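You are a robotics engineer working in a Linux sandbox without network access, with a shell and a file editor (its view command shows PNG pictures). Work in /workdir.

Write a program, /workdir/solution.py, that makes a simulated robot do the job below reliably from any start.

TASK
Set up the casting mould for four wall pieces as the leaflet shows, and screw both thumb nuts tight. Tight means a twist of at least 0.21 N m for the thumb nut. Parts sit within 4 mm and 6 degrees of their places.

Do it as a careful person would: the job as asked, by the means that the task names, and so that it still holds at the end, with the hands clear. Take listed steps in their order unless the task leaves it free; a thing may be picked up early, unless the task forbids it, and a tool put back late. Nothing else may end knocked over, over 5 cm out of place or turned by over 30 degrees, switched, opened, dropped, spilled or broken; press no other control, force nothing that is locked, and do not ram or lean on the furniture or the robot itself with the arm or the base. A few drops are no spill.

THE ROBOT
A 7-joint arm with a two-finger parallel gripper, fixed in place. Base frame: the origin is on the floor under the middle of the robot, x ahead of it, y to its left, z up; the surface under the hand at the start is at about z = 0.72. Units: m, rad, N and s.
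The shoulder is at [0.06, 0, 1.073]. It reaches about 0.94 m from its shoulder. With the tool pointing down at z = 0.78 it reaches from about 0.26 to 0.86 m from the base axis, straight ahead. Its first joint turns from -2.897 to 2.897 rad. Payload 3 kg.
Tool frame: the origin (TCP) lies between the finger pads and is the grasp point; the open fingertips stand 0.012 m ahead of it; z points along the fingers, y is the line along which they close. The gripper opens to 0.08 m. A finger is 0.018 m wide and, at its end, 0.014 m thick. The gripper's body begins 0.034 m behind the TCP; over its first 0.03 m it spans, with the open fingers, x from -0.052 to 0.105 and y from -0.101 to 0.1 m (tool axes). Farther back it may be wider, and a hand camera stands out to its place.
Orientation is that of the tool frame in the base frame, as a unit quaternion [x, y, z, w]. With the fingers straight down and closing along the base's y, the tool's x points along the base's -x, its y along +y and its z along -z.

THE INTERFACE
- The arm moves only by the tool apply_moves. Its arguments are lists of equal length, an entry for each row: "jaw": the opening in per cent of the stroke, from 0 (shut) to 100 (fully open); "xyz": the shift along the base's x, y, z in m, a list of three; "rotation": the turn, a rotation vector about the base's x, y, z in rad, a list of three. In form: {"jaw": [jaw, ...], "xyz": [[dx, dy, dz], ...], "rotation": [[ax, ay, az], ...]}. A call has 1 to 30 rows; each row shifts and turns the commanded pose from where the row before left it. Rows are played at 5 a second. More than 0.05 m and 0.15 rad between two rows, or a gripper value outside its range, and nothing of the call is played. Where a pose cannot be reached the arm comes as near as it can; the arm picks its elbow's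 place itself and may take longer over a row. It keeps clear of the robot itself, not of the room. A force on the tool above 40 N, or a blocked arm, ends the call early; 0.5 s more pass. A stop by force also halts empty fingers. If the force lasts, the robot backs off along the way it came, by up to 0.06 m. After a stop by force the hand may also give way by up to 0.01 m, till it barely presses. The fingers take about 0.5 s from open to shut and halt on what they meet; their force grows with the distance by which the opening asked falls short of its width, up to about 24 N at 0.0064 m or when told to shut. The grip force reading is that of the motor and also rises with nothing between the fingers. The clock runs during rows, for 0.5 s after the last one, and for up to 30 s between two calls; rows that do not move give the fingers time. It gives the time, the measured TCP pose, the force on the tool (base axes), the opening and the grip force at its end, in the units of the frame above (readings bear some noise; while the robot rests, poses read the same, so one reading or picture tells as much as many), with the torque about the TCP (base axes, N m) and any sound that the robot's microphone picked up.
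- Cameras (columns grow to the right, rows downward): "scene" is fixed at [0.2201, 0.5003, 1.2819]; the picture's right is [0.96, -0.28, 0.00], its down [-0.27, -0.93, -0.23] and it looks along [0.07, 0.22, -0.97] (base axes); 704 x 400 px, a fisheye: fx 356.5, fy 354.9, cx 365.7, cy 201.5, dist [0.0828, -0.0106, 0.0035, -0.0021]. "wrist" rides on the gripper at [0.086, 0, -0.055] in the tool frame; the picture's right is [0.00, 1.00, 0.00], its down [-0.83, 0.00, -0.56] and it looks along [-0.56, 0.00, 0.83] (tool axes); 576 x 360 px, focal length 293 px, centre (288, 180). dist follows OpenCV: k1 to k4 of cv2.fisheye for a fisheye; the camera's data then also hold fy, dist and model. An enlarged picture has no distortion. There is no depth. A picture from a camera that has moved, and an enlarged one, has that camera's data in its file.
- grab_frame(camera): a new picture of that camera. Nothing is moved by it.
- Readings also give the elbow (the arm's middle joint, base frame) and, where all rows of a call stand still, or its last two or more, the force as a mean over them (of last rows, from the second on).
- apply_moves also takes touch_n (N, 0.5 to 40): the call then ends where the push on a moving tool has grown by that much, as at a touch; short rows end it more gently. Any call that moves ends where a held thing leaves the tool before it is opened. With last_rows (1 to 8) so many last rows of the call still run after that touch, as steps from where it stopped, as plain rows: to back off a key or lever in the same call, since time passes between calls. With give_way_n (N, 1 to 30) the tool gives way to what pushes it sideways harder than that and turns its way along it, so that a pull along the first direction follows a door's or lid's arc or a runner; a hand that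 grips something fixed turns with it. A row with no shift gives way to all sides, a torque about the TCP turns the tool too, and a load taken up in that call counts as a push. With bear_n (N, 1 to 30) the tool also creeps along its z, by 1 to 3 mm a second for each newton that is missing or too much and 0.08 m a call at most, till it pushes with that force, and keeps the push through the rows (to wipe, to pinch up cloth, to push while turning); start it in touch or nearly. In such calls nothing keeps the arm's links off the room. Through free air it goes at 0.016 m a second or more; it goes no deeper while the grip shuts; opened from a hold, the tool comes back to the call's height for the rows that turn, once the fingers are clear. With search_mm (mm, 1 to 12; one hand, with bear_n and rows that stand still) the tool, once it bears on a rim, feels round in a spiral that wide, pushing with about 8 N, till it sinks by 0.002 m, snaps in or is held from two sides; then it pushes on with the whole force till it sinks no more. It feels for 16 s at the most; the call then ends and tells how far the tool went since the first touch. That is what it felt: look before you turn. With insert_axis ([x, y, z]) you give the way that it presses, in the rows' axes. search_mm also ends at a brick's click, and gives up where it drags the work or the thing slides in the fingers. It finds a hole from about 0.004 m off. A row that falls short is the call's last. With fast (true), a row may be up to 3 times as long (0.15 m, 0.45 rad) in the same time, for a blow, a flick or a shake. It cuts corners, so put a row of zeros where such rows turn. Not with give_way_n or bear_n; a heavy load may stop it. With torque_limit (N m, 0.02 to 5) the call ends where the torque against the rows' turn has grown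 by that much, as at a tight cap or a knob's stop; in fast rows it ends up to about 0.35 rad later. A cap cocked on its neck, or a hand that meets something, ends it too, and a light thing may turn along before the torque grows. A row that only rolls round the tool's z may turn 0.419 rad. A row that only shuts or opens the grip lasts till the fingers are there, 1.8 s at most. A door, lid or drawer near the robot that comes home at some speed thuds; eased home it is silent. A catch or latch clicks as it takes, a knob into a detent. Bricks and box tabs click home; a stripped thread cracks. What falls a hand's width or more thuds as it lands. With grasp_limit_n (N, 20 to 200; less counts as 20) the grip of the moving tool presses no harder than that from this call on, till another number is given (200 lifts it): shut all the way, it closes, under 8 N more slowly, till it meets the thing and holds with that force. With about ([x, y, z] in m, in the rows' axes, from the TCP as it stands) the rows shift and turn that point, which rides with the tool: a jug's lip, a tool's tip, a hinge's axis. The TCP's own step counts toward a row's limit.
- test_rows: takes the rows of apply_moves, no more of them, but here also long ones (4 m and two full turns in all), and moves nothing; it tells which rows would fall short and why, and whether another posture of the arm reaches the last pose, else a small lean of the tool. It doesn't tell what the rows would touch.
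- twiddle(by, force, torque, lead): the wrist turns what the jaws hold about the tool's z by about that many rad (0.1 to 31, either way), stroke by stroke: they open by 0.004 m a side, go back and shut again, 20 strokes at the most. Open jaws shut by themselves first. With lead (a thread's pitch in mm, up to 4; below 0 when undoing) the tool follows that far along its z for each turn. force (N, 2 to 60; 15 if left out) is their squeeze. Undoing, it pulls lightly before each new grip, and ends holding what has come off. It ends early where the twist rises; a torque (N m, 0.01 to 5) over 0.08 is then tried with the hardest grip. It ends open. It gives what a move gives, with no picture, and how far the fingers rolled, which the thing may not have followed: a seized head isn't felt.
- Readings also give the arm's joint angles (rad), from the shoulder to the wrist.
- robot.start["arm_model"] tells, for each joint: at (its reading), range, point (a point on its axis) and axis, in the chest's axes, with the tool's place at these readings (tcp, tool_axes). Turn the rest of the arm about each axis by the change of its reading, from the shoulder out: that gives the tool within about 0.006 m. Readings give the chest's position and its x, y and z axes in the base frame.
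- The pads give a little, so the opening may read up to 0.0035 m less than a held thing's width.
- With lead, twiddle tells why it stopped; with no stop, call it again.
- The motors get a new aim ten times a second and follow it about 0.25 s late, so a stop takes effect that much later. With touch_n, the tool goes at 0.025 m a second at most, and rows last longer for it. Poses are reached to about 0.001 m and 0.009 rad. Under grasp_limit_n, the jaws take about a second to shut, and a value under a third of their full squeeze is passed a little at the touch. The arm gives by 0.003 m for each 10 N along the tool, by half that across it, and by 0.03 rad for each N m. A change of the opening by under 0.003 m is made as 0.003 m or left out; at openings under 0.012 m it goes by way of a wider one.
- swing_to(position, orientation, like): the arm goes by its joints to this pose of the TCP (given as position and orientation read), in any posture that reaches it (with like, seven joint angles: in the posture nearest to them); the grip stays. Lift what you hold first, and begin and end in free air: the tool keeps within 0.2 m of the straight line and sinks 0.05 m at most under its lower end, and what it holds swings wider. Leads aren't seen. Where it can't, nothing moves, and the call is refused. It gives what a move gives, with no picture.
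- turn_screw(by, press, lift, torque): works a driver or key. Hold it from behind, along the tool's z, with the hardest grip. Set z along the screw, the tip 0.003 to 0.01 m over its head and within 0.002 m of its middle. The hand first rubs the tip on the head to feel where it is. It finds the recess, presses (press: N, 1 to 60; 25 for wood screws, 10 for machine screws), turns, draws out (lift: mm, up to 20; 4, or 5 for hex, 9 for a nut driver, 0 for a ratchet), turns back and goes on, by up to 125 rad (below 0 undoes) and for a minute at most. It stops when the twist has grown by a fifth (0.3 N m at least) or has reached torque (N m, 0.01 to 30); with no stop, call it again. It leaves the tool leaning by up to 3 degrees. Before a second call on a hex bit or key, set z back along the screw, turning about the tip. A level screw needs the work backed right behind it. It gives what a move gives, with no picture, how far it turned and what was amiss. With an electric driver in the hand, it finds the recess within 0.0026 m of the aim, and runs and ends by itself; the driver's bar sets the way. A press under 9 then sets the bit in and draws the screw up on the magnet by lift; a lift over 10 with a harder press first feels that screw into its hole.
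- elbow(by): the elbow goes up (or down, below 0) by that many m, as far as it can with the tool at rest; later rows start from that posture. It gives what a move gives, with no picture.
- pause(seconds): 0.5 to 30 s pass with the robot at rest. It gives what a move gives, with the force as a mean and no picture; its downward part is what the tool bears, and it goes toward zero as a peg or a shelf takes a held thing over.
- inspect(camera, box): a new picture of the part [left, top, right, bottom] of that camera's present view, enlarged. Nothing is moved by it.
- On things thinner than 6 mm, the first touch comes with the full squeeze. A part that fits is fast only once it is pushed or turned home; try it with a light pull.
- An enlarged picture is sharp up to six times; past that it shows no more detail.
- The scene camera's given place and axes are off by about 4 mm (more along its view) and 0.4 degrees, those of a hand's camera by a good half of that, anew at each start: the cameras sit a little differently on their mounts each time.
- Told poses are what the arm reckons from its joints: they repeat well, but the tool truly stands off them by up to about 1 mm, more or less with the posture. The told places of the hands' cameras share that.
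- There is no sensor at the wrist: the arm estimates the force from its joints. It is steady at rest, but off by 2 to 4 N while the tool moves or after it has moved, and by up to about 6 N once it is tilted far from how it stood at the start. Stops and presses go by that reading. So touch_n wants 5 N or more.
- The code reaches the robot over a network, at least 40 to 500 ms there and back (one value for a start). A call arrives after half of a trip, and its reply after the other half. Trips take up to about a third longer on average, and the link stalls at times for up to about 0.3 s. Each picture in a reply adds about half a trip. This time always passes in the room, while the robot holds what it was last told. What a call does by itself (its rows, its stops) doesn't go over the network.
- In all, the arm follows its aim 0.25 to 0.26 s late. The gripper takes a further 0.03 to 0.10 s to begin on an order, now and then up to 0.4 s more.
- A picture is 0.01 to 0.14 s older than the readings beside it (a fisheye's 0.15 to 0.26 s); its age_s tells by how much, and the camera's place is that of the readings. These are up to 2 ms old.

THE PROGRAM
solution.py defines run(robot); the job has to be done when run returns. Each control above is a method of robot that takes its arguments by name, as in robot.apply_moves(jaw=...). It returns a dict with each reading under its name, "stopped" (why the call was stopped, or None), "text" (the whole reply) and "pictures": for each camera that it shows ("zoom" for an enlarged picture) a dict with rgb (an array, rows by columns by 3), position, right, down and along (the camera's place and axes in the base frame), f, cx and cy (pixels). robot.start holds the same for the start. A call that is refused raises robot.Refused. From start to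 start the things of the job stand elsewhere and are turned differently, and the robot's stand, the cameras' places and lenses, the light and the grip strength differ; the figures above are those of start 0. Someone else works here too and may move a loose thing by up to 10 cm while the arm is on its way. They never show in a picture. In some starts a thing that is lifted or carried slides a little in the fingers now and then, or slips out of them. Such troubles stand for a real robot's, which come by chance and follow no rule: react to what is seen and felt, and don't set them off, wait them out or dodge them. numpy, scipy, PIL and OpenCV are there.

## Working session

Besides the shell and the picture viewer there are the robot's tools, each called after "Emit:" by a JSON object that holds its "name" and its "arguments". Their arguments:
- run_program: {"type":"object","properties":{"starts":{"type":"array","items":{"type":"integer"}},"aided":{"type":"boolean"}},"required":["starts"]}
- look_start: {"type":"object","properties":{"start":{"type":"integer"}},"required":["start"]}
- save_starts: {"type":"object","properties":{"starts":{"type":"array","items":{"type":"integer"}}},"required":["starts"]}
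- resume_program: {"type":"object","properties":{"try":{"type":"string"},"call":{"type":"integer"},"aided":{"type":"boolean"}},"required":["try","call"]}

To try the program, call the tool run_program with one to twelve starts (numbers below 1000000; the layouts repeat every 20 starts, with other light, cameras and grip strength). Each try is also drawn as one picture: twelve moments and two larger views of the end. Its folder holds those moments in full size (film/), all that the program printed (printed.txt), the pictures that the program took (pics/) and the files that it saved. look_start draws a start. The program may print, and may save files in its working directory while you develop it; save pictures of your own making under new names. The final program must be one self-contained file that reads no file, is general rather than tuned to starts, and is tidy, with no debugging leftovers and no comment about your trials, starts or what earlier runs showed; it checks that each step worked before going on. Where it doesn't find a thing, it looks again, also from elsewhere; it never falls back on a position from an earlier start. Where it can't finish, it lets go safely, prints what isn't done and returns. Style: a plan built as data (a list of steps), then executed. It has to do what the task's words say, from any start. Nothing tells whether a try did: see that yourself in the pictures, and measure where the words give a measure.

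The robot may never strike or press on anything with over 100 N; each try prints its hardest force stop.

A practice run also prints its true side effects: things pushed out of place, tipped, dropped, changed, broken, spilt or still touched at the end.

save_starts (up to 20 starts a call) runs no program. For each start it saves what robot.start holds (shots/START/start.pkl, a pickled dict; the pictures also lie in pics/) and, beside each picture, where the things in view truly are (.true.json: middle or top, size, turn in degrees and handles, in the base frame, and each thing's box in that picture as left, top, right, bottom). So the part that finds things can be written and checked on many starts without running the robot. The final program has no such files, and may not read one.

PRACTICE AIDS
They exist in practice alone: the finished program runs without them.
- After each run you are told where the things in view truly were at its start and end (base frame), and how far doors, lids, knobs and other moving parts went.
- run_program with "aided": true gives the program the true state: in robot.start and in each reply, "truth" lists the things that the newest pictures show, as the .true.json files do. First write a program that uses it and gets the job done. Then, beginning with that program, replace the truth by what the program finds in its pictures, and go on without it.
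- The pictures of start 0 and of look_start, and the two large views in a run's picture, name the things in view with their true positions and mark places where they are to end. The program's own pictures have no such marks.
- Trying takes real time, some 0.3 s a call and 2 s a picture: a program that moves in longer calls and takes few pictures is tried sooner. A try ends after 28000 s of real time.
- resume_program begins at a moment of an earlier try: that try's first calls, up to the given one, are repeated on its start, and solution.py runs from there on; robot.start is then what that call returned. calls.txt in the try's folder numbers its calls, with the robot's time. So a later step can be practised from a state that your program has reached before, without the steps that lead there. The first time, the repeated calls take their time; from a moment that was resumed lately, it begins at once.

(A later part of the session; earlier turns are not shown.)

```bash
cd /workdir; cat src/a_geometry.py src/c_arm.py src/d_grips.py
```

```text
"""Sets up the casting mould: two sides, five plates, four cages, the clamp bar and two thumb nuts.

Every thing is found by fitting a wire model of it to pictures of the wrist camera. The job is the
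list PLAN; each of its steps is checked in a picture before the next one begins.
Lengths are in mm, angles in rad, and poses are 4 x 4 matrices in the robot's base frame.
"""
import bisect
import contextlib
import copy
import functools
import itertools
import operator
from dataclasses import dataclass, replace

import cv2
import numpy as np
from scipy import fft, ndimage
from scipy.spatial.transform import Rotation

PI = np.pi
first = operator.itemgetter(0)           # options are tuples that begin with their cost or their merit


# ---------------------------------------------------------------- poses

def pose(x=0.0, y=0.0, z=0.0, rx=0.0, ry=0.0, rz=0.0):
    """A shift, and a turn given as a rotation vector."""
    T = np.eye(4)
    T[:3, :3] = cv2.Rodrigues(np.array([rx, ry, rz], float))[0]
    T[:3, 3] = x, y, z
    return T


def inv(T):
    return np.linalg.inv(T)


def carry(T, points):
    return np.asarray(points) @ T[:3, :3].T + T[:3, 3]


def turn_of(T):
    return Rotation.from_matrix(T[:3, :3]).as_rotvec()


def yaw_of(T):
    return np.arctan2(T[1, 0] - T[0, 1], T[0, 0] + T[1, 1])


def wrap(angle, period=2 * PI):
    return (angle + period / 2) % period - period / 2


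def raised(T, height):
    return pose(z=height) @ T


def norm(v):
    return np.linalg.norm(v, axis=-1)


def tilt_of(tool):
    """How far the fingers point off straight down."""
    return np.arccos(np.clip(-tool[2, 2], -1, 1))


def frame_along(origin, direction):
    """A pose whose x points along the direction."""
    turn = Rotation.align_vectors([direction], [[1, 0, 0]])[0]
    return pose(*origin, *turn.as_rotvec())


def near(a, b, distance, angle):
    return norm((a - b)[:3, 3]) < distance and norm(turn_of(inv(a) @ b)) < angle


DOWN = pose(ry=PI)                       # fingers straight down, closing along y
CAMERA_PITCH = 0.597
MOUNT = pose(85.7, 0, -55, ry=-CAMERA_PITCH) @ pose(rz=PI / 2)


def tool_pose(point, yaw, tilt=0.0):
    """The tool at a point; with a tilt its fingers point out along the yaw, away from the camera."""
    return pose(*point, rz=yaw) @ pose(ry=-tilt) @ DOWN


# ---------------------------------------------------------------- wire models

def loop(points):
    return list(zip(points, points[1:] + points[:1]))


def rectangle(x, y, z, a, b):
    return loop([(x - a, y - b, z), (x + a, y - b, z), (x + a, y + b, z), (x - a, y + b, z)])


def ring(x, y, z, radius, corners=16):
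    angles = np.arange(corners) * 2 * PI / corners
    return loop([(x + radius * np.cos(a), y + radius * np.sin(a), z) for a in angles])


def uprights(x, y, a, b, low, high):
    return [((x + i, y + j, low), (x + i, y + j, high)) for i in (-a, a) for j in (-b, b)]


def frame(x, y, a, b, low, high):
    return rectangle(x, y, low, a, b) + rectangle(x, y, high, a, b) + uprights(x, y, a, b, low, high)


def block(x, y, a, b, low, high):
    return [((x - a, y - b, low), (x + a, y + b, high))]


def comb(a, gaps, gap, y, b, low, high):
    """The blocks that are left of a strip from -a to a when gaps are cut across it."""
    ends = [-a, *(x + s * gap for x in gaps for s in (-1, 1)), a]
    return [((left, y - b, low), (right, y + b, high)) for left, right in zip(ends[::2], ends[1::2])]


class Shape:
    """Points along a thing's edges with their directions, boxes that fill it, and its plainest edges."""

    def __init__(self, name, edges, boxes, spacing=2.0, plain=()):
        edges = np.array(edges, float)
        span = edges[:, 1] - edges[:, 0]
        counts = np.maximum(1, np.round(norm(span) / spacing)).astype(int)
        edge = np.repeat(np.arange(len(edges)), counts)
        share = np.concatenate([(np.arange(n) + 0.5) / n for n in counts])
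        self.name = name
        self.plain = np.array(plain, float)
        self.points = edges[edge, 0] + span[edge] * share[:, None]
        self.tangents = (span / norm(span)[:, None])[edge]
        self.boxes = np.array(boxes, float)
        self.corners = np.array([c for box in self.boxes for c in itertools.product(*box.T)])
        self.probes = np.concatenate([self.corners, self.boxes.mean(1), self.points[::max(1, round(8 / spacing))]])
        self.radius = norm(self.corners).max()


BASE_HEIGHT, SLOT_Y, STUD_X, STUD_TIP = 20.0, 31.0, 104.0, 85.0


def base_shape():
    """Origin in the middle of its top; x along the slots."""
    edges = frame(0, 0, 125, 62, -BASE_HEIGHT, 0)
    boxes = block(0, 0, 125, 62, -BASE_HEIGHT, -12) + block(0, 0, 125, 24.8, -12, 0)
    for s in (-1, 1):
        edges += rectangle(0, s * SLOT_Y, 0, 88.2, 6.2) + rectangle(0, s * SLOT_Y, -12, 88.2, 6.2)
        edges += ring(s * STUD_X, 0, 64, 8) + ring(s * STUD_X, 0, STUD_TIP, 3.1, 12)
        edges += ring(s * 112, 48, 0.2, 3.7, 12) + ring(s * 112, -48, 0.2, 3.7, 12)
        boxes += block(0, s * 49.6, 125, 12.4, -12, 0) + block(s * 106.6, 0, 18.4, 62, -12, 0)
        boxes += block(s * STUD_X, 0, 7, 7, 0, 64) + block(s * STUD_X, 0, 3.5, 3.5, 64, STUD_TIP)
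    return Shape("base", edges, boxes)


def side_shape():
    """Like every part, it has its origin in the middle of its top and is gripped along y.

    The grooves face +y.
    """
    edges = uprights(0, 0, 88, 6, -60, 0) + rectangle(0, 0, -61, 88, 6)
    boxes = block(0, -2.5, 88, 3.5, -62, -8) + block(0, 0, 88, 6, -62, -50)
    for x in range(-72, 73, 36):
        left, right = (-88 if x == -72 else x - 11.75), (88 if x == 72 else x + 11.75)
        outline = [(left, -6), (right, -6), (right, 6), (x + 5.2, 6), (x + 5.2, 1),
                   (x - 5.2, 1), (x - 5.2, 6), (left, 6)]
        edges += loop([(u, v, 0) for u, v in outline]) + rectangle(x, 3.5, -50, 5.2, 2.5)
        edges += [((u, 6, 0), (u, 6, -50)) for u in (x - 5.2, x + 5.2)]
        boxes += [((left, -6, -8), (right, 1, 0)), ((left, 1, -50), (x - 5.2, 6, 0)),
                  ((x + 5.2, 1, -50), (right, 6, 0))]
    for x in range(-54, 55, 36):
        edges += rectangle(x, 0, -8, 6.25, 6) + uprights(x, 0, 6.25, 6, -8, 0)
        boxes += block(x, 0, 12.8, 6, -50, -8)
    teeth = [((x - 11.75, -6, 0), (x + 11.75, -6, 0)) for x in (-36, 0, 36)]
    return Shape("side", edges, boxes, plain=frame(0, 0, 88, 6, -61, 0) + teeth)


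def plate_shape():
    edges = rectangle(0, 0, 0, 26.9, 3.5) + frame(0, 0, 29.4, 5, -47.5, -2.5)
    edges += rectangle(0, 0, -50, 26.9, 3.5)
    boxes = block(0, 0, 29.4, 5, -47.5, -2.5) + block(0, 0, 26.9, 3.5, -50, 0)
    return Shape("plate", edges, boxes, 1.5, [edges[0], edges[8], ((29.4, 5, -47.5), (29.4, 5, -2.5))])


def cage_shape():
    """A bar with a lug under it, which carries the mesh."""
    edges = frame(0, 0, 42, 6, -20.5, 0) + rectangle(0, 0, -22, 42, 4.5)[1::2] + rectangle(0, 0, -27, 21, 2.5)[::2]
    edges += [((x, 0, -28), (x, 0, -57)) for x in (-16, -14, 14, 16)] + [((-19, 0, z), (19, 0, z)) for z in (-52, -54)]
    boxes = block(0, 0, 42, 6, -20.5, 0) + block(0, 0, 42, 4.5, -22, -20.5) + block(0, 0, 23, 2.5, -27, -22)
    return Shape("cage", edges, boxes + block(0, 0, 19, 0.2, -58, -27), 1.5, [edges[0], edges[4]])


def bar_shape():
    edges = frame(0, 0, 118, 11, -12, 0) + ring(STUD_X, 0, 0, 4.9, 24) + ring(-STUD_X, 0, 0, 4.9, 24)
    return Shape("bar", edges, block(0, 0, 118, 11, -12, 0), plain=edges[:1])


def nut_shape():
    """A wheel with twelve flats, two of which face along y, and a collar under it."""
    rim = np.array(ring(0, 0, 0, 16.05, 12) + ring(0, 0, -11, 16.05, 12))
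    edges = list(carry(pose(rz=PI / 12), rim)) + ring(0, 0, 0, 4.3, 20)
    edges += ring(0, 0, -16, 8, 24) + ring(0, 0, -16, 4.3, 20)
    boxes = [b for a, c in ((15.5, 4.1), (11.3, 11.3), (4.1, 15.5)) for b in block(0, 0, a, c, -11, 0)]
    return Shape("nut", edges, boxes + block(0, 0, 5.6, 5.6, -16, -11), 1.5)


def tray_shape(name, a, b, height, slots, gap, length):
    """A block with slots along y. Like every holder, it has its origin in the middle of its foot."""
    edges = frame(0, 0, a, b, 0, height) + [e for x in slots for e in rectangle(x, 0, height, gap, length)]
    boxes = block(0, 0, a, b, 0, 5) + comb(a, slots, gap, 0, b, 0, height)
    for s in (-1, 1):
        boxes += block(0, s * (b + length) / 2, a, (b - length) / 2, 0, height)
    return Shape(name, edges, boxes)


def rack_shape(notches):
    edges, boxes = rectangle(0, 0, 0, 95, 37) + rectangle(0, 0, 5, 95, 26), block(0, 0, 95, 37, 0, 5)
    for y in (-31, 31):
        teeth = comb(95, notches, 6.6, y, 5, 0, 52)
        edges += uprights(0, y, 95, 5, 5, 52)
        edges += [e for (left, *_), (right, *_) in teeth
                  for e in rectangle((left + right) / 2, y, 52, (right - left) / 2, 5)]
        boxes += teeth + block(0, y, 95, 5, 0, 46)
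    return Shape("cage holder", edges, boxes)


BASE, SIDE, PLATE, CAGE, BAR, NUT = (make() for make in (
    base_shape, side_shape, plate_shape, cage_shape, bar_shape, nut_shape))
ACROSS = pose(rz=PI / 2)
PLATE_SLOTS, CAGE_NOTCHES = (-88, -44, 0, 44, 88), (-72, -24, 24, 72)

# What stands on the table at the start: each kit is a list of shapes and their poses in it.
KITS = {
    "base": [(BASE, pose(z=BASE_HEIGHT))],
    "side": [(tray_shape("side holder", 42, 100, 15, (-24, 24), 6.6, 89.3), ACROSS),
             (SIDE, pose(0, -24, 67)), (SIDE, pose(0, 24, 67, rz=PI))],
    "plate": [(tray_shape("plate holder", 105, 38, 14.5, PLATE_SLOTS, 5.6, 30.2), pose())]
    + [(PLATE, pose(x, 0, 55) @ ACROSS) for x in PLATE_SLOTS],
    "cage": [(rack_shape(CAGE_NOTCHES), pose())] + [(CAGE, pose(x, 0, 68) @ ACROSS) for x in CAGE_NOTCHES],
    "bar": [(BAR, pose(z=12))],
    "nut": [(NUT, pose(z=16))],
    "leaflet": [(Shape("leaflet", [((-210, 0, 1), (210, 0, 1))], block(0, 1, 210, 1, 0, 1), 4), pose()),
                (Shape("leaflet", [((x, 0, 0), (x, 0, 297)) for x in (-210, 210)],
                       block(0, 25, 210, 25, 0, 297), 4), pose(rx=-0.47))],
}


class Thing:
    """A shape at a pose."""

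    def __init__(self, shape, at):
        self.shape, self.pose = shape, at

    def __setattr__(self, name, value):
        super().__setattr__(name, value)
        for derived in ("back", "probes", "extent"):
            self.__dict__.pop(derived, None)

    def back(self):
        return inv(self.pose)

    def probes(self):
        return carry(self.pose, self.shape.probes)

    def extent(self):
        return np.array([self.probes.min(0), self.probes.max(0)])

    def points(self):
        return carry(self.pose, self.shape.points)

    def lowest(self):
        return (self.shape.corners @ self.pose[2, :3]).min() + self.pose[2, 3]

    def middle(self):
        return carry(self.pose, (self.shape.corners.min(0) + self.shape.corners.max(0)) / 2)

    def hides(self, points, eye):
        """Which of the points this thing hides from the eye."""
        start = carry(self.back, points)[:, None]
        ray = carry(self.back, eye) - start + 1e-9
        a = (self.shape.boxes[:, 0] + 0.2 - start) / ray
        b = (self.shape.boxes[:, 1] - 0.2 - start) / ray
        enter, leave = np.minimum(a, b).max(-1), np.maximum(a, b).min(-1)
        return ((leave > np.maximum(enter, 0)) & (enter < 1)).any(1)

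    def distances(self, points):
        """How far each point is from this thing; below zero inside it."""
        points, (low, high) = carry(self.back, points).T[:, None], self.shape.boxes.transpose(1, 2, 0)[..., None]
        gap = np.maximum(low - points, points - high)
        return (np.sqrt((np.maximum(gap, 0) ** 2).sum(0)) + np.minimum(gap.max(0), 0)).min(0)

    def distance(self, others, most):
        """How far the nearest of some other things is, up to a limit."""
        extents = np.array([other.extent for other in others]).reshape(-1, 2, 3)
        apart = np.maximum(extents[:, 0] - self.extent[1], self.extent[0] - extents[:, 1]).max(1)
        for k in np.argsort(apart):
            if apart[k] >= most:
                break
            most = min(most, self.distances(others[k].probes).min(), others[k].distances(self.probes).min())
        return most


def kit(name, at=np.eye(4)):
    return [Thing(shape, at @ place) for shape, place in KITS[name]]


def edges_of(things):
    return (np.concatenate([t.points() for t in things]),
            np.concatenate([t.shape.tangents @ t.pose[:3, :3].T for t in things]))


def shift(things, motion):
    for thing in things:
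        thing.pose = motion @ thing.pose


@functools.lru_cache(maxsize=None)
def fingers(gap):
    """The two fingers at this opening, in the tool's frame."""
    boxes = []
    for s in (-1, 1):
        for low, high, thick in ((-6, 12, 14), (-14, -6, 18.5), (-24, -14, 23), (-40, -24, 27)):
            boxes += block(0, s * (gap + thick) / 2, 9 if low == -6 else 10.5, thick / 2, low, high)
    return Shape("fingers", [e for s in (-1, 1) for e in frame(0, s * (gap / 2 + 7), 9, 7, -6, 12)], boxes, 9)


def body_shape():
    """The gripper's body, the camera and the wrist, in the tool's frame."""
    parts = [(0, 0, 22, 103, -70, -34), (0, 0, 33, 104, -105, -70), (26.5, 0, 80, 16, -115, -44),
             (0, 0, 62, 62, -260, -105)]
    return Shape("body", [e for p in parts[:3] for e in frame(*p)], [b for p in parts for b in block(*p)], 15)


BODY = body_shape()
POINT, WRIST_RADIUS = Shape("point", [((0, 0, 0), (0, 0, 1))], block(0, 0, 0, 0, 0, 1)), 75


def visible(points, eye, things):
    seen = np.ones(len(points), bool)
    for thing in things:
        seen[seen] = ~thing.hides(points[seen], eye)
    return seen


# ---------------------------------------------------------------- the arm

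class Trouble(Exception):
    """The job can't go on."""


class Setback(Exception):
    """This go at a step has failed; the step can be begun anew."""


SHOULDER = np.array([60.0, 0.0, 1073.0])
EMPTY = 2.0                              # fingers that are nearer than this hold nothing
ROLL_MIDDLE, ROLL_ROOM = 0.82, 2.75      # the last joint's range, as the tool's yaw from the radial


def bearing(point):
    return np.arctan2(point[1], point[0] - SHOULDER[0])


def roll_of(tool):
    return wrap(yaw_of(tool @ DOWN) - bearing(tool[:3, 3]) - ROLL_MIDDLE)


def wrist_of(tool):
    """The middle of the wrist, with the elbow up. The straight arm holds it 720 from the shoulder."""
    along = tool[:3, 2]
    flange = tool[:3, 3] - 207 * along
    inward = np.r_[SHOULDER[:2] - flange[:2], 0]
    inward -= (inward @ along) * along
    return flange + 88 * inward / norm(inward)


def bend_of(tool):
    """About the angle of the wrist's middle joint, whose range ends at -0.58."""
    arm, upper, fore = wrist_of(tool) - SHOULDER, 326.6, 392.8
    cosine = (fore ** 2 + arm @ arm - upper ** 2) / (2 * fore * norm(arm))
    slope = np.arctan2(norm(arm[:2]), arm[2]) + np.arccos(np.clip(cosine, -1, 1)) + 0.21
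    return np.arctan2(tool[:2, 2] @ arm[:2] / norm(arm[:2]), tool[2, 2]) % (2 * PI) - slope


def line(start, goal, step):
    """Poses from start to goal that keep their distance from the robot, turning as the last joint allows."""
    ends = np.array([[norm(T[:2, 3] - SHOULDER[:2]), bearing(T[:3, 3]), T[2, 3], roll_of(T)] for T in (start, goal)])
    yaws = ends[:, 1] + ends[:, 3] + ROLL_MIDDLE
    lean_a, lean_b = pose(rz=-yaws[0]) @ start, pose(rz=-yaws[1]) @ goal
    lean = turn_of(inv(lean_a) @ lean_b)
    way = (ends[1] - ends[0])[:3] * [1, ends[:, 0].max(), 1]
    count = int(max(norm(way) / step, (abs(yaws[1] - yaws[0]) + norm(lean)) / 0.13)) + 1
    poses = []
    for share in np.linspace(0, 1, count + 1):
        radius, towards, z, roll = ends[0] + share * (ends[1] - ends[0])
        T = pose(rz=towards + roll + ROLL_MIDDLE) @ lean_a @ pose(0, 0, 0, *(share * lean))
        T[:3, 3] = SHOULDER[0] + radius * np.cos(towards), radius * np.sin(towards), z
        poses.append(T)
    return poses


def way_up(tool, distance):
    """The tool moved upward, as far as that can be done along the faces of its pads."""
    direction = [0, 0, 1] - tool[2, 1] * tool[:3, 1]
    return pose(*distance * direction / norm(direction)) @ tool


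class Arm:
    """The robot's controls, in poses and mm."""

    def __init__(self, robot):
        self.robot = robot
        self.lens = Thing(None, np.eye(4))
        self.note(robot.start)
        self.aim, self.opening = self.pose, self.gap

    def note(self, reply):
        turn = Rotation.from_quat(reply["orientation"]).as_rotvec()
        self.pose = pose(*np.multiply(reply["position"], 1000), *turn)
        self.gap, self.joints = reply["finger_gap"] * 1000, reply["joint angles"]
        return reply

    def rows(self, poses):
        pairs = list(zip(poses, poses[1:]))
        return dict(jaw=[float(np.clip(self.opening / 0.8, 0, 100))] * len(pairs),
                    xyz=[((b - a)[:3, 3] / 1000).tolist() for a, b in pairs],
                    rotation=[turn_of(b @ inv(a)).tolist() for a, b in pairs])

    def follow(self, poses, **options):
        """Moves through the poses. Returns why it was stopped, or None."""
        poses = poses + poses[-1:]
        for k in range(0, len(poses) - 1, 30):
            some = poses[k:k + 31]
            reply = self.note(self.robot.apply_moves(**self.rows(some), **options))
            if reply["stopped"] or not near(self.pose, some[-1], 7, 0.05):
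                self.aim = self.pose
                return reply["stopped"] or "the pose is out of reach"
        miss = inv(poses[-1]) @ self.pose
        self.aim = poses[-1] @ pose(*0.3 * miss[:3, 3], *0.3 * turn_of(miss))
        return None

    def can_follow(self, poses):
        some = [poses[k] for k in np.unique(np.linspace(0, len(poses) - 1, 31).round().astype(int))]
        with contextlib.suppress(self.robot.Refused):
            return "fall short" not in self.robot.test_rows(**self.rows(some))["text"]
        return True

    def is_twisted(self):
        """Whether the elbow has wandered off to one side."""
        return abs(self.joints[0] - bearing(self.pose[:3, 3])) > 1.0

    def untwist(self, height):
        """Swings the arm into its plain posture, with the tool at this height."""
        towards = bearing(self.pose[:3, 3])
        goal = tool_pose(SHOULDER * [1, 1, 0] + [520 * np.cos(towards), 520 * np.sin(towards), height], towards)
        with contextlib.suppress(self.robot.Refused):
            self.note(self.robot.swing_to(position=(goal[:3, 3] / 1000).tolist(),
                                          orientation=Rotation.from_matrix(goal[:3, :3]).as_quat().tolist(),
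                                          like=[towards, 0.2, 0, 1.9, 0, 1.1, 0]))
            self.aim = self.pose

    def move(self, goal, step=40, **options):
        return self.follow(line(self.aim, goal, step), **options)

    def settle(self, goal):
        """Takes out what a move has left of the way to the goal."""
        for _ in range(3):
            if near(self.pose, goal, 0.7, 0.006) or self.follow(line(self.pose, goal, 10)):
                return

    def grip(self, opening):
        self.opening = opening
        self.note(self.robot.apply_moves(**self.rows([self.aim] * 4)))

    def twiddle(self, **options):
        reply = self.note(self.robot.twiddle(**options))
        self.aim, self.opening = self.pose, self.gap
        return reply

    def look(self, *subjects):
        """A picture, and an enlarged one of each set of points."""
        whole = Picture(self.robot.grab_frame(camera="wrist")["pictures"]["wrist"], self.gap, self.lens)
        pictures = [whole]
        for points in subjects:
            uv = whole.project(points[whole.shows(points, [], 0)])
            if len(uv):
                share = np.clip((np.ptp(uv, axis=0) + 30) / whole.size, 0.2, 0.6).max()
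                half = whole.size * share / 2
                middle = np.clip((uv.min(0) + uv.max(0)) / 2, half, whole.size - half)
                reply = self.robot.inspect(camera="wrist", box=np.r_[middle - half, middle + half].tolist())
                pictures.append(Picture(reply["pictures"]["zoom"], self.gap, self.lens))
        return pictures


# ---------------------------------------------------------------- ways to hold the parts

MOST_TILT = 1.15                         # of the tool from straight down
RELEASE_PLAY = 6                         # how much wider than the part the fingers open to let it go
PAD = np.array([(x, 0, z) for x in np.arange(-8, 9.0) for z in np.arange(-5.5, 12)])   # a point for each mm2


@dataclass(frozen=True, eq=False)
class Grip:
    tool: np.ndarray                     # in the part's frame
    width: float                         # between the faces that the fingers take
    opening: float = 0.0
    price: float = 0.0
    draw: np.ndarray = None              # how the closing fingers shift or tip the part
    vague: bool = False                  # a pinch on edges, in which the part may turn

    def approach(self, part):
        return part.pose @ (self.tool if self.draw is None else self.draw @ self.tool)


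def headroom(tool, opening):
    """The height of the highest level surface that the hand keeps clear of."""
    return min(Thing(BODY, tool).lowest() - 3.5, Thing(fingers(round(opening)), tool).lowest() - 0.8)


def top_grips(width, heights, along=(0,), tilts=(0,), shifts=(), leans=(), foot=0, turns=2, extra_price=0):
    """Grips from above, by the part's faces; the plainest cost the least. A lean tips the part about its foot."""
    draws = [(None, 0, 0)] + [(pose(y=s * y), 2 * y, y / 8) for y in shifts for s in (-1, 1)]
    draws += [(pose(z=foot) @ pose(rx=s * a) @ pose(z=-foot), -2 * foot * a, 0.4 + 50 * a * a)
              for a in leans for s in (-1, 1)]
    grips = []
    for z, x, tilt, (draw, extra, price), play, k in itertools.product(
            heights, along, tilts, draws, (12, 5), range(turns)):
        price += (z - heights[0]) * (3 + z - heights[0]) / 25 + abs(x - along[0]) / 60 + 2.5 * abs(tilt) + (play < 12)
        tool = pose(rz=2 * PI * k / turns) @ tool_pose((x, 0, z), 0, tilt)
        grips.append(Grip(tool, width, width + extra + play, price + extra_price, draw))
    return grips


def round_grips(at, width, half, xs=(0,), zs=(0,), price=0.0):
    """Grips from all round on two faces that lie width apart along the y of a frame, aimed at points of them."""
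    grips = []
    for x, z, angle, short in itertools.product(xs, zs, np.arange(24) * PI / 12, (0, 4, 8, 11, 14)):
        tool = pose(x, 0, z, ry=angle) @ pose(z=-short)
        area = (np.abs(carry(tool, PAD)[:, ::2]) < half).all(1).sum()
        if area >= 30:
            grips += [Grip(at @ tool @ pose(rz=k * PI), width, width + play,
                           price + 70 / area + np.hypot(x, z) / 90 + (play < 12))
                      for k in (0, 1) for play in (12, 6)]
    return grips


def pinches(part, cell=2.0):
    """Grips on whatever of a part comes between the fingers, from wherever they can point."""
    cloud = np.concatenate([np.mgrid[tuple(slice(a, b, 1j * int((b - a) / 1.4 + 2)) for a, b in box.T)].reshape(3, -1).T
                            for box in part.shape.boxes if np.ptp(box, axis=0).min() > 1])
    grips, centre = [], part.middle()
    for yaw, tilt in itertools.product(np.arange(24) * PI / 12, (0, 0.35, 0.7, -0.35)):
        axes = tool_pose(centre, yaw, tilt)
        local = carry(inv(axes) @ part.pose, cloud)
        corner = local[:, ::2].min(0) - 12
        cells = np.round((local[:, ::2] - corner) / cell).astype(int)
        depth = np.full((2, *cells.max(0) + 7), -np.inf)                   # how far the part reaches to either side
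        for side, sign in zip(depth, (1, -1)):
            np.maximum.at(side, tuple(cells.T), sign * local[:, 1])
        pads, wider = (ndimage.maximum_filter(depth, (1, n, n)) for n in (9, 13))
        area = (9 * cell) ** 2 * ndimage.uniform_filter(1.0 * np.isfinite(depth[0]), 9)
        for i, j in np.argwhere(area[::3, ::2] > 50) * [3, 2]:
            width = pads[:, i, j].sum()
            wedge = wider[:, i, j].sum() - width
            if 8 < width < 68 and wedge < 5.5:
                x, z = corner + cell * np.array([i, j])
                tool = axes @ pose(x, pads[0, i, j] - width / 2, z - 3)
                price = 2 + wedge / 2 + 100 / area[i, j] + norm((tool[:3, 3] - centre)[:2]) / 25
                grips.append(Grip(part.back @ tool, width, width + 7, price, vague=True))
    return grips


def both_ways(*values):
    return (0, *values, *(-v for v in values))


@dataclass(frozen=True, eq=False)
class Rest:
    """A way to put a part on the table."""
    turn: np.ndarray
    price: float = 0.0
    topples: bool = False                # the part falls over when it is let go

    def pose_for(self, part):
        """The part's pose, on a table at the origin."""
        thing = Thing(part.shape, part.pose if self.turn is None else self.turn)
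        return pose(*-thing.middle()[:2], -thing.lowest()) @ thing.pose


AS_IT_IS = Rest(None, 18, True)


@dataclass(frozen=True)
class Kind:
    """How a kind of part is handled."""
    shape: Shape
    entry: float                         # how far over its seat it first meets the mould
    slack: int                           # how far over its seat it may be let go
    ways: int                            # in how many ways round it fits its seat
    grips: list                          # those with which it can be set in
    other_grips: list                    # those with which it can only be laid elsewhere
    rests: list                          # from which it can be taken for its seat
    flip: np.ndarray = None              # turns it upside down, if it is the same either way up

    def places(self, seat):
        return [seat @ pose(rz=k * 2 * PI / self.ways) for k in range(self.ways)]

    def righted(self, at):
        return at @ self.flip if self.flip is not None and at[2, 2] < 0 else at


EDGEWAYS = pose(rx=PI / 2)
ON_END = [Rest(pose(ry=s * PI / 2), 1) for s in (-1, 1)]
KINDS = {kind.shape.name: kind for kind in (
    Kind(SIDE, 12, 6, 1,
         top_grips(12, (-5, -1), (0, -36, 36, -72, 72), (0, 0.2, -0.2, 0.35, -0.35, -0.55), leans=(0.11, 0.2), foot=-57),
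         round_grips(pose(z=-31) @ EDGEWAYS, 62, (88, 6), both_ways(36, 72))
         + round_grips(pose(z=-31), 12, (88, 31), both_ways(36, 72), both_ways(22)),
         [Rest(pose()), *ON_END]),
    Kind(PLATE, 50, 32, 2,
         top_grips(10, (-3, -1, 2, 5), tilts=(0, 0.2, -0.2, -0.4), leans=(0.1,), foot=-45),
         round_grips(pose(z=-25) @ ACROSS, 58.8, (5, 22.5), zs=both_ways(10, 18))
         + round_grips(pose(z=-25) @ EDGEWAYS, 50, (26.9, 3.5), both_ways(12, 21))
         + round_grips(pose(z=-25), 10, (29.4, 22.5), both_ways(20), both_ways(15)),
         [Rest(pose()), Rest(pose(rx=PI)), *(Rest(r.turn, 5) for r in ON_END)], pose(z=-50, rx=PI)),
    Kind(CAGE, 45, 6, 2,
         top_grips(12, (-0.5, 1.5, 4, 6), (0, -12, 12), (0, 0.2, -0.2, -0.4, -0.6, -0.8, -0.95), leans=(0.08, 0.16),
                   foot=-22),
         round_grips(pose(z=-10), 12, (42, 9), both_ways(16, 32, 44), (0, -6))
         + [g for x in (-33.5, 33.5) for g in round_grips(pose(x, 0, -11) @ EDGEWAYS, 22, (8.5, 5), both_ways(4, 8, 13))]
         + round_grips(pose(z=-45), 4.6, (16, 10), price=3),
         ON_END),
    Kind(BAR, 21, 14, 2,
         top_grips(22, (2, 5), (-36, -50, -65, -90), (0, -0.3), shifts=(4, 12, 22))
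         + top_grips(22, (2, 5), (0, 36, 65, 90), (0, -0.3), shifts=(4, 12, 22), extra_price=7),   # no hole in view
         top_grips(22, (2, 5), (0, 36, 65, 90), (0, -0.3), shifts=(4, 12, 22))
         + round_grips(pose(z=-6), 22, (118, 6), both_ways(36, 70, 95))
         + round_grips(pose(z=-6) @ EDGEWAYS, 12, (118, 11), both_ways(36, 70)),
         [Rest(pose()), Rest(pose(rx=PI)), *(Rest(pose(rx=a), 12, True) for a in (-2.4, -0.74, 0.74, 2.4))],
         pose(z=-12, rx=PI)),
    Kind(NUT, 3, 0, 12,
         top_grips(31, (-1.5, 0.5, 3), turns=12),
         top_grips(31, (-1.5, 0.5, 3), tilts=(0.2, -0.2, 0.33, -0.4, -0.6), turns=12)
         + [g for k in range(6) for g in round_grips(pose(z=-5.5, rz=k * PI / 6), 31, (4.1, 5.5), zs=both_ways(4, 9.5))],
         [Rest(pose()), *(Rest(pose(ry=a) @ pose(rz=k * PI / 6), 2 + 4 * a, True)
                          for a in (0.26, 0.52, 1.05, PI / 2, 1.7) for k in range(12))]),
)}
```

```bash
cd /workdir; cat src/e_scene.py src/f_scout.py
```

```text
# ---------------------------------------------------------------- planning

DETOUR = 2.5                             # the price of laying a part elsewhere before it is set in


@dataclass(frozen=True, eq=False)
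class Carry:
    """A way to carry a part to its seat or, as a detour, to another place on the table."""
    cost: float = np.inf
    part: Thing = None
    grip: Grip = None
    place: np.ndarray = None
    rest: Rest = None                    # for a detour


def cheapest(carries):
    return min(carries, key=lambda option: option.cost, default=Carry())


class Scene:
    """What is known of the table, and what that allows the hand to do."""

    def __init__(self):
        self.table = 720.0
        self.mould = []                  # the base, and what has been set into it
        self.stock = []                  # groups on the table: a holder with its parts, or a part alone
        self.scenery = []
        self.clutter = np.zeros((0, 3))  # points of things that have no model
        self.area = None                 # points of the kit as it stood at first
        self.shunned = []                # poses of the hand that have given trouble, and their prices
        self.tumbles = []                # the toppling rests that have been tried

    @property
    def base(self):
        return self.mould[0].pose

    def world(self, without=None):
        return [t for group in (self.mould, self.scenery, *self.stock) for t in group if t is not without]

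    def group_of(self, part):
        return next(group for group in self.stock if part in group)

    def supply(self, name):
        return [t for group in self.stock for t in group if t.shape.name == name]

    def remove(self, part):
        self.stock = [rest for rest in ([t for t in group if t is not part] for group in self.stock) if rest]

    def room(self, thing, world, most=30.0):
        """The distance of a thing from the table and from the known things on it, up to a limit."""
        return thing.distance(world, min(thing.lowest() - self.table, most))

    def hand_room(self, tool, opening, world, most=(30.0, 30.0)):
        """The room round the gripper's body with the wrist, and round the fingers."""
        wrist = self.room(Thing(POINT, pose(*wrist_of(tool))), world, most[0] + WRIST_RADIUS) - WRIST_RADIUS
        return self.room(Thing(BODY, tool), world, wrist), self.room(Thing(fingers(round(opening)), tool), world, most[1])

    def crowding(self, thing, margin):
        """How many clutter points lie within the margin round a thing."""
        close = self.clutter[norm(self.clutter - thing.pose[:3, 3]) < thing.shape.radius + margin]
        return (thing.distances(close) < margin).sum()

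    def strain(self, tool, opening, world):
        """How unwelcome a pose of the hand is: too near things, or near the arm's limits."""
        roll, tilt, arm = abs(roll_of(tool)), tilt_of(tool), wrist_of(tool) - SHOULDER
        span, spread, bend = norm(arm), norm(arm[:2]), bend_of(tool)
        if (roll > ROLL_ROOM or tilt > MOST_TILT or span > 713 or spread < 160 or bend < -0.5
                or headroom(tool, opening) < self.table - 1):
            return np.inf
        body, tips = self.hand_room(tool, opening, world, (20, 1.2))
        if body < 1.5 or tips < 0:
            return np.inf
        return (max(0, 1 - body / 20) ** 2 + max(0, 4 - body) + 2 * max(0, 1.2 - tips)
                + 0.02 * self.crowding(Thing(BODY, tool), 8)
                + max(0, span - 660) / 40 + max(0, span - 700) / 8 + max(0, 235 - spread) / 25
                + tilt ** 2 + 0.05 * roll ** 2 + 5 * max(0, roll - 2.5) + 10 * max(0, -0.25 - bend)
                + sum(price for bad, price in self.shunned if near(tool, bad, 25, 0.15)))

    def grip_cost(self, part, grip, world):
        cost = grip.price + self.strain(grip.approach(part), grip.opening, world + [part])
        if cost < np.inf and grip.draw is not None:
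            before, after = (self.room(Thing(part.shape, raised(T, 10)), world)
                             for T in (part.pose, part.pose @ grip.draw))
            if after < min(1, before - 1):
                return np.inf
        return cost

    def release_height(self, place, grip, world, most):
        """How far over a place a part has to be let go for the hand to keep clear."""
        def clear(height):
            body, tips = self.hand_room(raised(place, height) @ grip.tool, grip.width + RELEASE_PLAY, world, (3, 1))
            return body > 2.5 and tips > 0.8

        return 0 if clear(0) else bisect.bisect_left(range(most), True, key=clear)

    def best_place(self, kind, seat, grip, world):
        """Of the ways round in which a part fits its seat, the one that suits the hand: (cost, place)."""
        options = []
        for place in sorted(kind.places(seat), key=lambda p: abs(roll_of(p @ grip.tool)))[:5]:
            height = self.release_height(place, grip, world, kind.slack)
            tool = raised(place, height) @ grip.tool
            options.append((self.strain(tool, grip.width + RELEASE_PLAY, world) + 0.05 * height, place))
        return min(options, key=first)

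    def best_carry(self, part, world, seat=None):
        """The grip that suits a part where it is and at its seat."""
        kind, best, placings = KINDS[part.shape.name], Carry(), {}
        for grip in sorted(kind.grips, key=lambda grip: grip.price):
            if grip.price >= best.cost:
                break
            hold = grip.tool.tobytes()
            if hold not in placings:
                placings[hold] = (0, None) if seat is None else self.best_place(kind, seat, grip, world)
            cost, place = placings[hold]
            if cost + grip.price < best.cost:
                best = cheapest([best, Carry(cost + self.grip_cost(part, grip, world), part, grip, place)])
        return best

    def open_places(self, shape, lying, world, cell=5):
        """Poses for a lying part within the area that the kit takes up, the most open first: (price, pose)."""
        corner = self.area.min(0) - 150
        ground = np.zeros(((self.area.max(0) + 150 - corner) / cell).astype(int)[::-1], np.uint8)

        def outline(points):
            return cv2.convexHull(np.round((points[:, :2] - corner) / cell).astype(np.int32))

        cv2.fillConvexPoly(ground, outline(self.area), 1)
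        ground = cv2.dilate(ground, np.ones((9, 9), np.uint8))
        for thing in world:
            cv2.fillConvexPoly(ground, outline(carry(thing.pose, thing.shape.corners)), 0)
        for point in self.clutter:
            cv2.circle(ground, outline(point[None])[0, 0].tolist(), 3, 0, -1)
        ground = cell * cv2.distanceTransform(ground, cv2.DIST_L2, 5)
        cells = 4 * np.argwhere(ground[::4, ::4] > 12)[:, ::-1]
        places = []
        for yaw in yaw_of(self.base) + np.arange(12) * PI / 6:
            footprint = carry(pose(rz=yaw) @ lying, shape.probes)[:, :2] / cell
            clear = lookup(ground, cells[:, None] + footprint).min(1)
            for (x, y), free in zip(corner + cell * cells[clear > 12], clear[clear > 12]):
                price = max(0, 60 - free) / 25 + max(0, abs(np.hypot(x, y) - 560) - 100) / 80
                places.append((price, x, y, yaw))
        return [(price, pose(x, y, self.table, rz=yaw) @ lying) for price, x, y, yaw in sorted(places)[:240]]

    def ways_to_lay(self, part, world, grips, rests, limit, held=False):
        """Grips that can bring a part to a rest, the likeliest first: (least cost, known cost, grip, rest, drop)."""
        lying, options, ways = {rest: rest.pose_for(part) for rest in rests}, [], []
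        for grip in grips:
            tool = grip.approach(part)
            if tilt_of(tool) > MOST_TILT or headroom(tool, grip.opening) < self.table - 1:
                continue
            for rest in [AS_IT_IS] if grip.vague else rests:
                there = lying[rest] @ grip.tool
                if tilt_of(there) < MOST_TILT:
                    drop = max(0, -headroom(there, grip.width + RELEASE_PLAY))
                    if drop <= (50 if rest.topples else 0):
                        price = DETOUR + rest.price + 0.15 * drop + 2 * self.tumbles.count(rest)
                        least = price + grip.price + tilt_of(tool) ** 2 + tilt_of(there) ** 2
                        options.append((least, price, grip, rest, drop))
        grip_cost = functools.cache(lambda grip: 0 if held else self.grip_cost(part, grip, world))
        for least, price, grip, rest, drop in sorted(options, key=first):
            if least > limit or len(ways) > 40 and least > min(ways, key=first)[0] + 2:
                break
            if grip_cost(grip) < np.inf:
                least += grip_cost(grip) - grip.price - tilt_of(grip.approach(part)) ** 2
                ways.append((least, price + grip_cost(grip), grip, rest, drop))
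        return sorted(ways, key=first)

    def best_spot(self, part, grip, rest, drop, onward):
        """Where to put a part, given how it is held and how it is to lie: (cost, place)."""
        kind, world = KINDS[part.shape.name], self.world(part)
        options = [(price + self.strain(place @ grip.tool, grip.width + RELEASE_PLAY, world), place)
                   for price, place in self.open_places(part.shape, raised(rest.pose_for(part), drop), world)]
        best, tried = (np.inf, None), []
        for cost, place in sorted(options, key=first):
            if cost >= best[0] or len(tried) == (24 if rest is AS_IT_IS else 8):
                break
            if not any(near(place, other, 45, 0.3) for other in tried):
                tried.append(place)
                there = Thing(part.shape, kind.righted(place))
                if rest is AS_IT_IS:
                    ways = self.ways_to_lay(there, world, kind.other_grips, kind.rests, 20)
                    cost += (ways[0][0] if ways else 20) / 4
                elif rest.price <= 3 and not rest.topples:
                    cost += onward(there)
                best = min(best, (cost, place), key=first)
        return best

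    def best_detour(self, part, onward, limit, held_by=None):
        """A way to lay a part elsewhere for less than the limit; onward tells what it costs to take it from there."""
        kind = KINDS[part.shape.name]
        grips = [held_by] if held_by else kind.grips + kind.other_grips + (pinches(part) if limit == np.inf else [])
        ways = self.ways_to_lay(part, self.world(part), grips, [*kind.rests, AS_IT_IS], limit, bool(held_by))
        best, tried = Carry(limit), []
        for least, price, grip, rest, drop in ways:
            if least < best.cost - 1 and tried.count(rest) < 2 and len(tried) < 6:
                tried.append(rest)
                cost, place = self.best_spot(part, grip, rest, drop, onward)
                best = cheapest([best, Carry(price + cost, part, grip, place, rest)])
        return best if best.part else Carry()

    def best_move(self, parts, seat=None):
        """The best next move for one of some parts that is to get to a seat."""
        direct = cheapest(self.best_carry(part, self.world(part), seat) for part in parts)
        if direct.cost < DETOUR + 2:
            return direct
        return cheapest([direct, *(self.best_detour(part, self.onward(part, seat), direct.cost)
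                                   for part in ([direct.part] if direct.part else parts))])

    def onward(self, part, seat=None):
        """A function that tells what it would cost to take the part to its seat from another place."""
        return lambda there: self.best_carry(there, self.world(part), seat).cost


# ---------------------------------------------------------------- getting about and finding things

SURE, LIKELY = 1.5, 0.8                  # the credit with which a part counts as found, and as worth a closer look


class Scout(Scene):
    """Moves the hand over the table and keeps track of what is on it."""

    def __init__(self, robot):
        super().__init__()
        self.arm = Arm(robot)
        self.held = self.grip = None     # the part in the fingers, and how it is held
        self.hints = []                  # where the part that was last gone for has been, or was to go
        self.lost = None                 # that part, while it isn't known where it lies
        self.target = None               # the pose that the hand is making for
        self.rounds = itertools.cycle([(-1.2, 0, 1.2), (2.2, 0.6, -0.6)])

    # ---- moving

    def balk(self, why):
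        if self.target is not None:
            self.shunned.append((self.target, 4))
        raise Setback(why)

    def mislay(self, part, why):
        self.remove(part)
        self.held, self.lost = None, part
        raise Setback(f"the {part.shape.name} {why}")

    def check_move(self, stopped=None):
        if self.held:
            self.held.pose = self.arm.pose @ inv(self.grip.tool)
            if self.arm.gap < EMPTY:
                self.mislay(self.held, "has slipped out")
        if stopped:
            self.balk(f"a move was stopped ({stopped})")

    def go(self, goal, step=40, **options):
        self.check_move(self.arm.move(goal, step, **options))

    def rise(self, height):
        """Takes the hand straight up, if it is not yet this high over the table."""
        if self.arm.aim[2, 3] < self.table + height - 5:
            self.arm.move(raised(self.arm.aim, self.table + height - self.arm.aim[2, 3]), 25)
            self.check_move()

    def untwist(self):
        if self.arm.is_twisted():
            hang = self.held.shape.radius if self.held else 0
            self.rise(330 + hang)
            if self.arm.pose[2, 3] > self.table + 220 + hang:
                self.arm.untwist(self.table + 330 + hang)
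                self.check_move()

    def clearance(self, tool):
        """The room that the hand and its load have at a pose of the tool."""
        world = self.world()
        load = [self.room(Thing(self.held.shape, tool @ inv(self.grip.tool)), world)] if self.held else []
        return min(*self.hand_room(tool, self.arm.opening, world), *load)

    def route(self, start, goal):
        """The poses up and across at the lowest clear height, and those down to the goal."""
        for height in self.table + np.array([190, 240, 290, 350]):
            a, b = (raised(T, max(0, height - T[2, 3])) for T in (start, goal))
            across = line(a, b, 40)
            if all(self.clearance(T) > 12 for T in across):
                break
        return line(start, a, 25) + across, line(b, goal, 15)[1:]

    def travel(self, goal):
        """Goes to a pose by way of free air, and by touch once things are near."""
        self.untwist()
        over, down = self.route(self.arm.aim, goal)
        free = list(itertools.takewhile(lambda T: self.clearance(T) > 22, down))
        self.check_move(self.arm.follow(over + over[-1:] + free))
        if len(free) < len(down):
            self.go(goal, 5, touch_n=12)

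    # ---- looking

    def vantage(self, point, distance, turns=(0, 0.7, -0.7), tilts=(-0.2, 0.1, -0.5, 0.4)):
        """A pose from which the camera has the point in the middle of its free view; first choices come first."""
        options = []
        for (i, turn), (j, tilt) in itertools.product(enumerate(turns), enumerate(tilts)):
            tool = tool_pose((0, 0, 0), bearing(point) + turn, tilt)
            tool[:3, 3] = point - carry(tool @ MOUNT, [0, -0.06 * distance, distance])
            options.append((min(self.strain(tool, 80, self.world()), 1000) + 0.4 * (i + j), tool))
        return min(options, key=first)[1]

    def view(self, tool, *subjects):
        """Pictures with open fingers from a pose, or from as near to it as the arm gets."""
        self.target = None
        self.rise(190)
        self.arm.opening = 80
        with contextlib.suppress(Setback):
            self.travel(tool)
        return self.arm.look(*subjects)

    def overview(self, towards, radius, pitch=0.3):
        tool = tool_pose((0, 0, 0), towards, pitch - CAMERA_PITCH)
        eye = [SHOULDER[0] + radius * np.cos(towards), radius * np.sin(towards), self.table + 510]
        tool[:3, 3] = eye - (tool @ MOUNT)[:3, 3]
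        return self.view(tool)[0]

    def sweep(self, shifted=0.0):
        """Pictures of the whole work area, from a zigzag of places."""
        bearings = bearing(self.base[:3, 3]) + shifted + np.linspace(-0.95, 0.95, 10)
        if bearing(self.arm.aim[:3, 3]) > bearings.mean():
            bearings = bearings[::-1]
        return [self.overview(b, *((300, 0.37), (510, 0.2))[k % 2]) for k, b in enumerate(bearings)]

    # ---- the first look round

    def find_base(self):
        self.rise(380)
        likeliest = 0.6 * bearing(self.arm.aim[:3, 3])
        for radius in (380, 520):
            for towards in sorted(np.radians(np.arange(-90, 91, 30)), key=lambda b: abs(b - likeliest)):
                picture = self.overview(towards, radius)
                score, at = search(kit("base"), [picture], self.table, picture.told[:3, 3], 560,
                                   np.arange(0, PI, 0.035), 2.5)[0]
                if score > 0.68 and 300 < norm(at[:2, 3]) < 900:
                    self.mould = kit("base", at if at[:2, 1] @ at[:2, 3] > 0 else at @ pose(rz=PI))
                    return
        raise Trouble("the mould's base is not in sight")

    def calibrate(self, views):
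        """Finds the base's pose and the error of the camera's mount from views of the base."""
        marks = []
        for pictures in views:
            base = [Thing(BASE, self.base)]
            if pictures[0].shows(base[0].points(), []).mean() > 0.7:
                scan(base, pictures[:1], base, x=(20, 2), y=(20, 2), z=(9, 3), rz=(0.03, 0.015))
                if fit(base, pictures, base, (3, 3, 3, 0.01, 0.01, 0.02), (2.5, 1.5, 1, 0.6)) > 0.6:
                    marks += marks_of(base, pictures, base, 0.6)
        score = fit(self.mould, [p for pictures in views for p in pictures], self.mould, (10, 10, 2, 0, 0, 0.1),
                    (20, 8, 3, 1), (4, 4, 5, 0.008, 0.008, 0.008), marks)
        if score < 0.65:
            raise Setback("the views of the base don't agree")
        self.table = self.base[2, 3] - BASE_HEIGHT

    def survey(self):
        """Finds the base, calibrates the camera on it, and maps the table."""
        self.stock, self.scenery = [], []
        self.find_base()
        points = self.mould[0].points()
        halves = [points[BASE.points[:, 0] < 0], points[BASE.points[:, 0] > 0]]
        views = [self.view(self.vantage(self.base[:3, 3] + [0, 0, 20], 270, [turn], [tilt]), *halves)
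                 for turn, tilt in ((-1.25, -0.5), (-1.25, 0), (0, 0), (1.25, 0), (1.25, -0.5))]
        pictures = self.sweep()
        self.calibrate(views + [[p] for p in pictures])
        self.find_leaflet(pictures)
        for name in ("plate", "cage", "side", "bar", "nut", "nut"):
            group = self.discover(kit(name), pictures) or self.discover(kit(name), self.sweep(0.1))
            if not group:
                raise Setback(f"a {name} is not in sight")
            self.stock.append(group)
        self.find_clutter(pictures)

    def find_leaflet(self, pictures):
        score, at = search(kit("leaflet")[:1], pictures, self.table, carry(self.base, [0, 220, 0]), 220,
                           yaw_of(self.base) + np.arange(-0.5, 0.5, 0.01), 2.5)[0]
        if score > 0.6:
            self.scenery = kit("leaflet", at)
            scan(self.scenery, pictures, [], x=(60, 3), y=(3, 3))
            fit(self.scenery, pictures, [], (10, 3, 0, 0, 0, 0.02), (5, 3))

    def find_clutter(self, pictures):
        spots = busy_spots(pictures, self.table + 40, self.base[:3, 3], 700)
        for thing in self.world():
            spots = spots[thing.distances(spots) > 48]
        self.clutter = np.concatenate([spots + [0, 0, up] for up in (10, 30, 50)])
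        self.area = np.concatenate([t.points()[:, :2] for t in self.world() if t not in self.scenery])

    def discover(self, model, pictures, centre=None, reach=600, yaws=np.arange(0, PI, 0.035)):
        """Looks for a group, modelled about the origin, at places that nothing else has. Returns it or None."""
        small = model[0].shape is NUT
        centre = self.base[:3, 3] if centre is None else centre
        world, best, least = self.world(), None, 0.55
        for score, at in search(model, pictures, self.table, centre, reach, [0, PI / 12] if small else yaws,
                                1.5 if small or reach < 300 else 2.5, 8):
            group = [Thing(t.shape, at @ t.pose) for t in model]
            if score < (0.55 if small else 0.22) or group[0].distance(world, 0) < -2:
                continue
            borne = fit(group, pictures, world + group, (4, 4, 0, 0, 0, 0.05), (4, 2.5, 1.5))
            if borne > least:
                best, least = group, borne + 0.08
        return best

    # ---- finding things again

    def pinpoint(self, part):
        """Measures a part from just over it. Tells whether it is there."""
        group, world = self.group_of(part), self.world()
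        pictures, before = self.arm.look(part.points()), [t.pose for t in group]
        level = inv(before[0]) @ pose(*before[0][:3, 3], rz=np.arctan2(*before[0][1::-1, 0]))
        scan(group, pictures[:1], world, level, x=(21 if part.shape is BAR else 6, 1.5), y=(6, 1.5), rz=(0.04, 0.02))
        fit(group, pictures, world, (3, 3, 0.7, 0, 0, 0.1), pivot=level)
        if fit([part], pictures, world, (1, 1, 0.5, 0.01, 0.005, 0.01), (1.2, 0.8, 0.6)) > 0.4:
            return True
        for thing, at in zip(group, before):
            thing.pose = at
        return False

    def relocate(self, group, pictures, reach, turn=PI):
        """Finds a holder with its parts again, wherever it has got to within a reach and a turn."""
        foot = pose(*group[0].pose[:2, 3], self.table, rz=yaw_of(group[0].pose))
        self.stock.remove(group)
        found = self.discover([Thing(t.shape, inv(foot) @ t.pose) for t in group], pictures, foot[:3, 3], reach,
                              np.arange(-turn, turn, 0.035))
        self.stock.append(group)
        if found:
            shift(group, found[0].pose @ inv(group[0].pose))
        return bool(found)

    def sight(self, group):
        """Looks where a holder stands now: from close by, then from farther off, then everywhere."""
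        middle = np.r_[group[0].pose[:2, 3], group[-1].pose[2, 3]]
        if not (self.relocate(group, self.view(self.vantage(middle, 330)), 130)
                or self.relocate(group, [self.view(self.vantage(middle, 420, [t]))[0] for t in (-0.8, 0.8)], 250)
                or self.relocate(group, self.sweep(), 600)):
            raise Setback(f"the {group[0].shape.name} is not in sight")

    def recognise(self, shape, pictures, centre, reach, hints):
        """Looks for a part that may lie anyhow. Returns its credit, and the part."""
        world, guesses = self.world(), list(hints)
        masks = [unexplained(picture, world) for picture in pictures]
        if shape is NUT:
            found = [(score, at @ rest) for rest in (pose(z=16), pose(rx=PI)) for up in range(0, 92, 7)
                     for score, at in search([Thing(NUT, rest)], pictures, self.table + up, centre, reach,
                                             [0, PI / 12], 1.5, 3)]
            guesses += [at for _, at in sorted(found, key=first, reverse=True)[:30]]
            families = map(poses_on_rim, blobs(pictures, masks, np.r_[centre[:2], self.table + 15.5], reach, 36))
        else:
            families = (poses_on(shape, ends) for ends in edges_in_space(pictures, masks, self.table, centre, reach))
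        guesses += likely_poses(shape, families, pictures, masks, self.table)
        best = 0.0, None
        for part in (Thing(shape, guess) for guess in guesses if norm(guess[:3, 3] - SHOULDER) < 1000):
            fit([part], pictures, world + [part], (4, 4, 4, 0.1, 0.1, 0.1), (3, 2, 1.2, 0.8))
            gap = min(self.room(part, world), *(t.distances(part.points()).min() for t in world))
            weight = np.clip(1.12 - 0.08 * abs(gap), 0, 1) / shape.radius
            credit = weight * evidence(part, pictures, masks, world)
            if credit > best[0]:                       # a grained surface bears out a wrong pose just as well
                beside = [Thing(shape, part.pose @ pose(a, a, a)) for a in (-4, 4)]
                credit -= weight * max(0, np.mean([evidence(t, pictures, masks, world) for t in beside]))
                best = max(best, (credit, part), key=first)
        return best

    def hunt(self, lost):
        """Finds a part again: round its last place, then round whatever looks like it farther off."""
        shape, hints = lost.shape, [lost.pose, *self.hints]
        centre = np.r_[lost.middle()[:2], self.table + 30]
        disc = np.array(ring(0, 0, 0, shape.radius + 30))[:, 0]
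        for attempt in range(6):
            views = [self.view(self.vantage(centre, 310, [turn, 0.6 * turn]), centre + disc)
                     for turn in next(self.rounds)]
            for group in list(self.stock):             # a holder that stands close by may have been jogged
                if group[0].shape.name not in KINDS and group[0].distances([centre])[0] < 90:
                    self.relocate(group, [v[0] for v in views], 30, 0.35)
            credit, part = self.recognise(shape, [v[-1] for v in views], centre, 150, hints)
            if credit > SURE and norm((part.middle() - centre)[:2]) < 40:
                return part
            if credit < SURE:
                wide, reach = (self.sweep(0.05 * attempt), 600) if attempt % 2 else ([v[0] for v in views], 280)
                credit, part = self.recognise(shape, wide, centre, reach, hints)
            if credit > LIKELY:
                centre, hints = part.middle(), hints + [part.pose]
        raise Trouble(f"the {shape.name} can't be found")

    def recover(self):
        """Sees to it that every part's place is known."""
        self.check_move()
        if self.lost:
            part = self.hunt(self.lost)
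            part.pose = KINDS[part.shape.name].righted(part.pose)
            self.stock.append([part])
            self.lost = None
```

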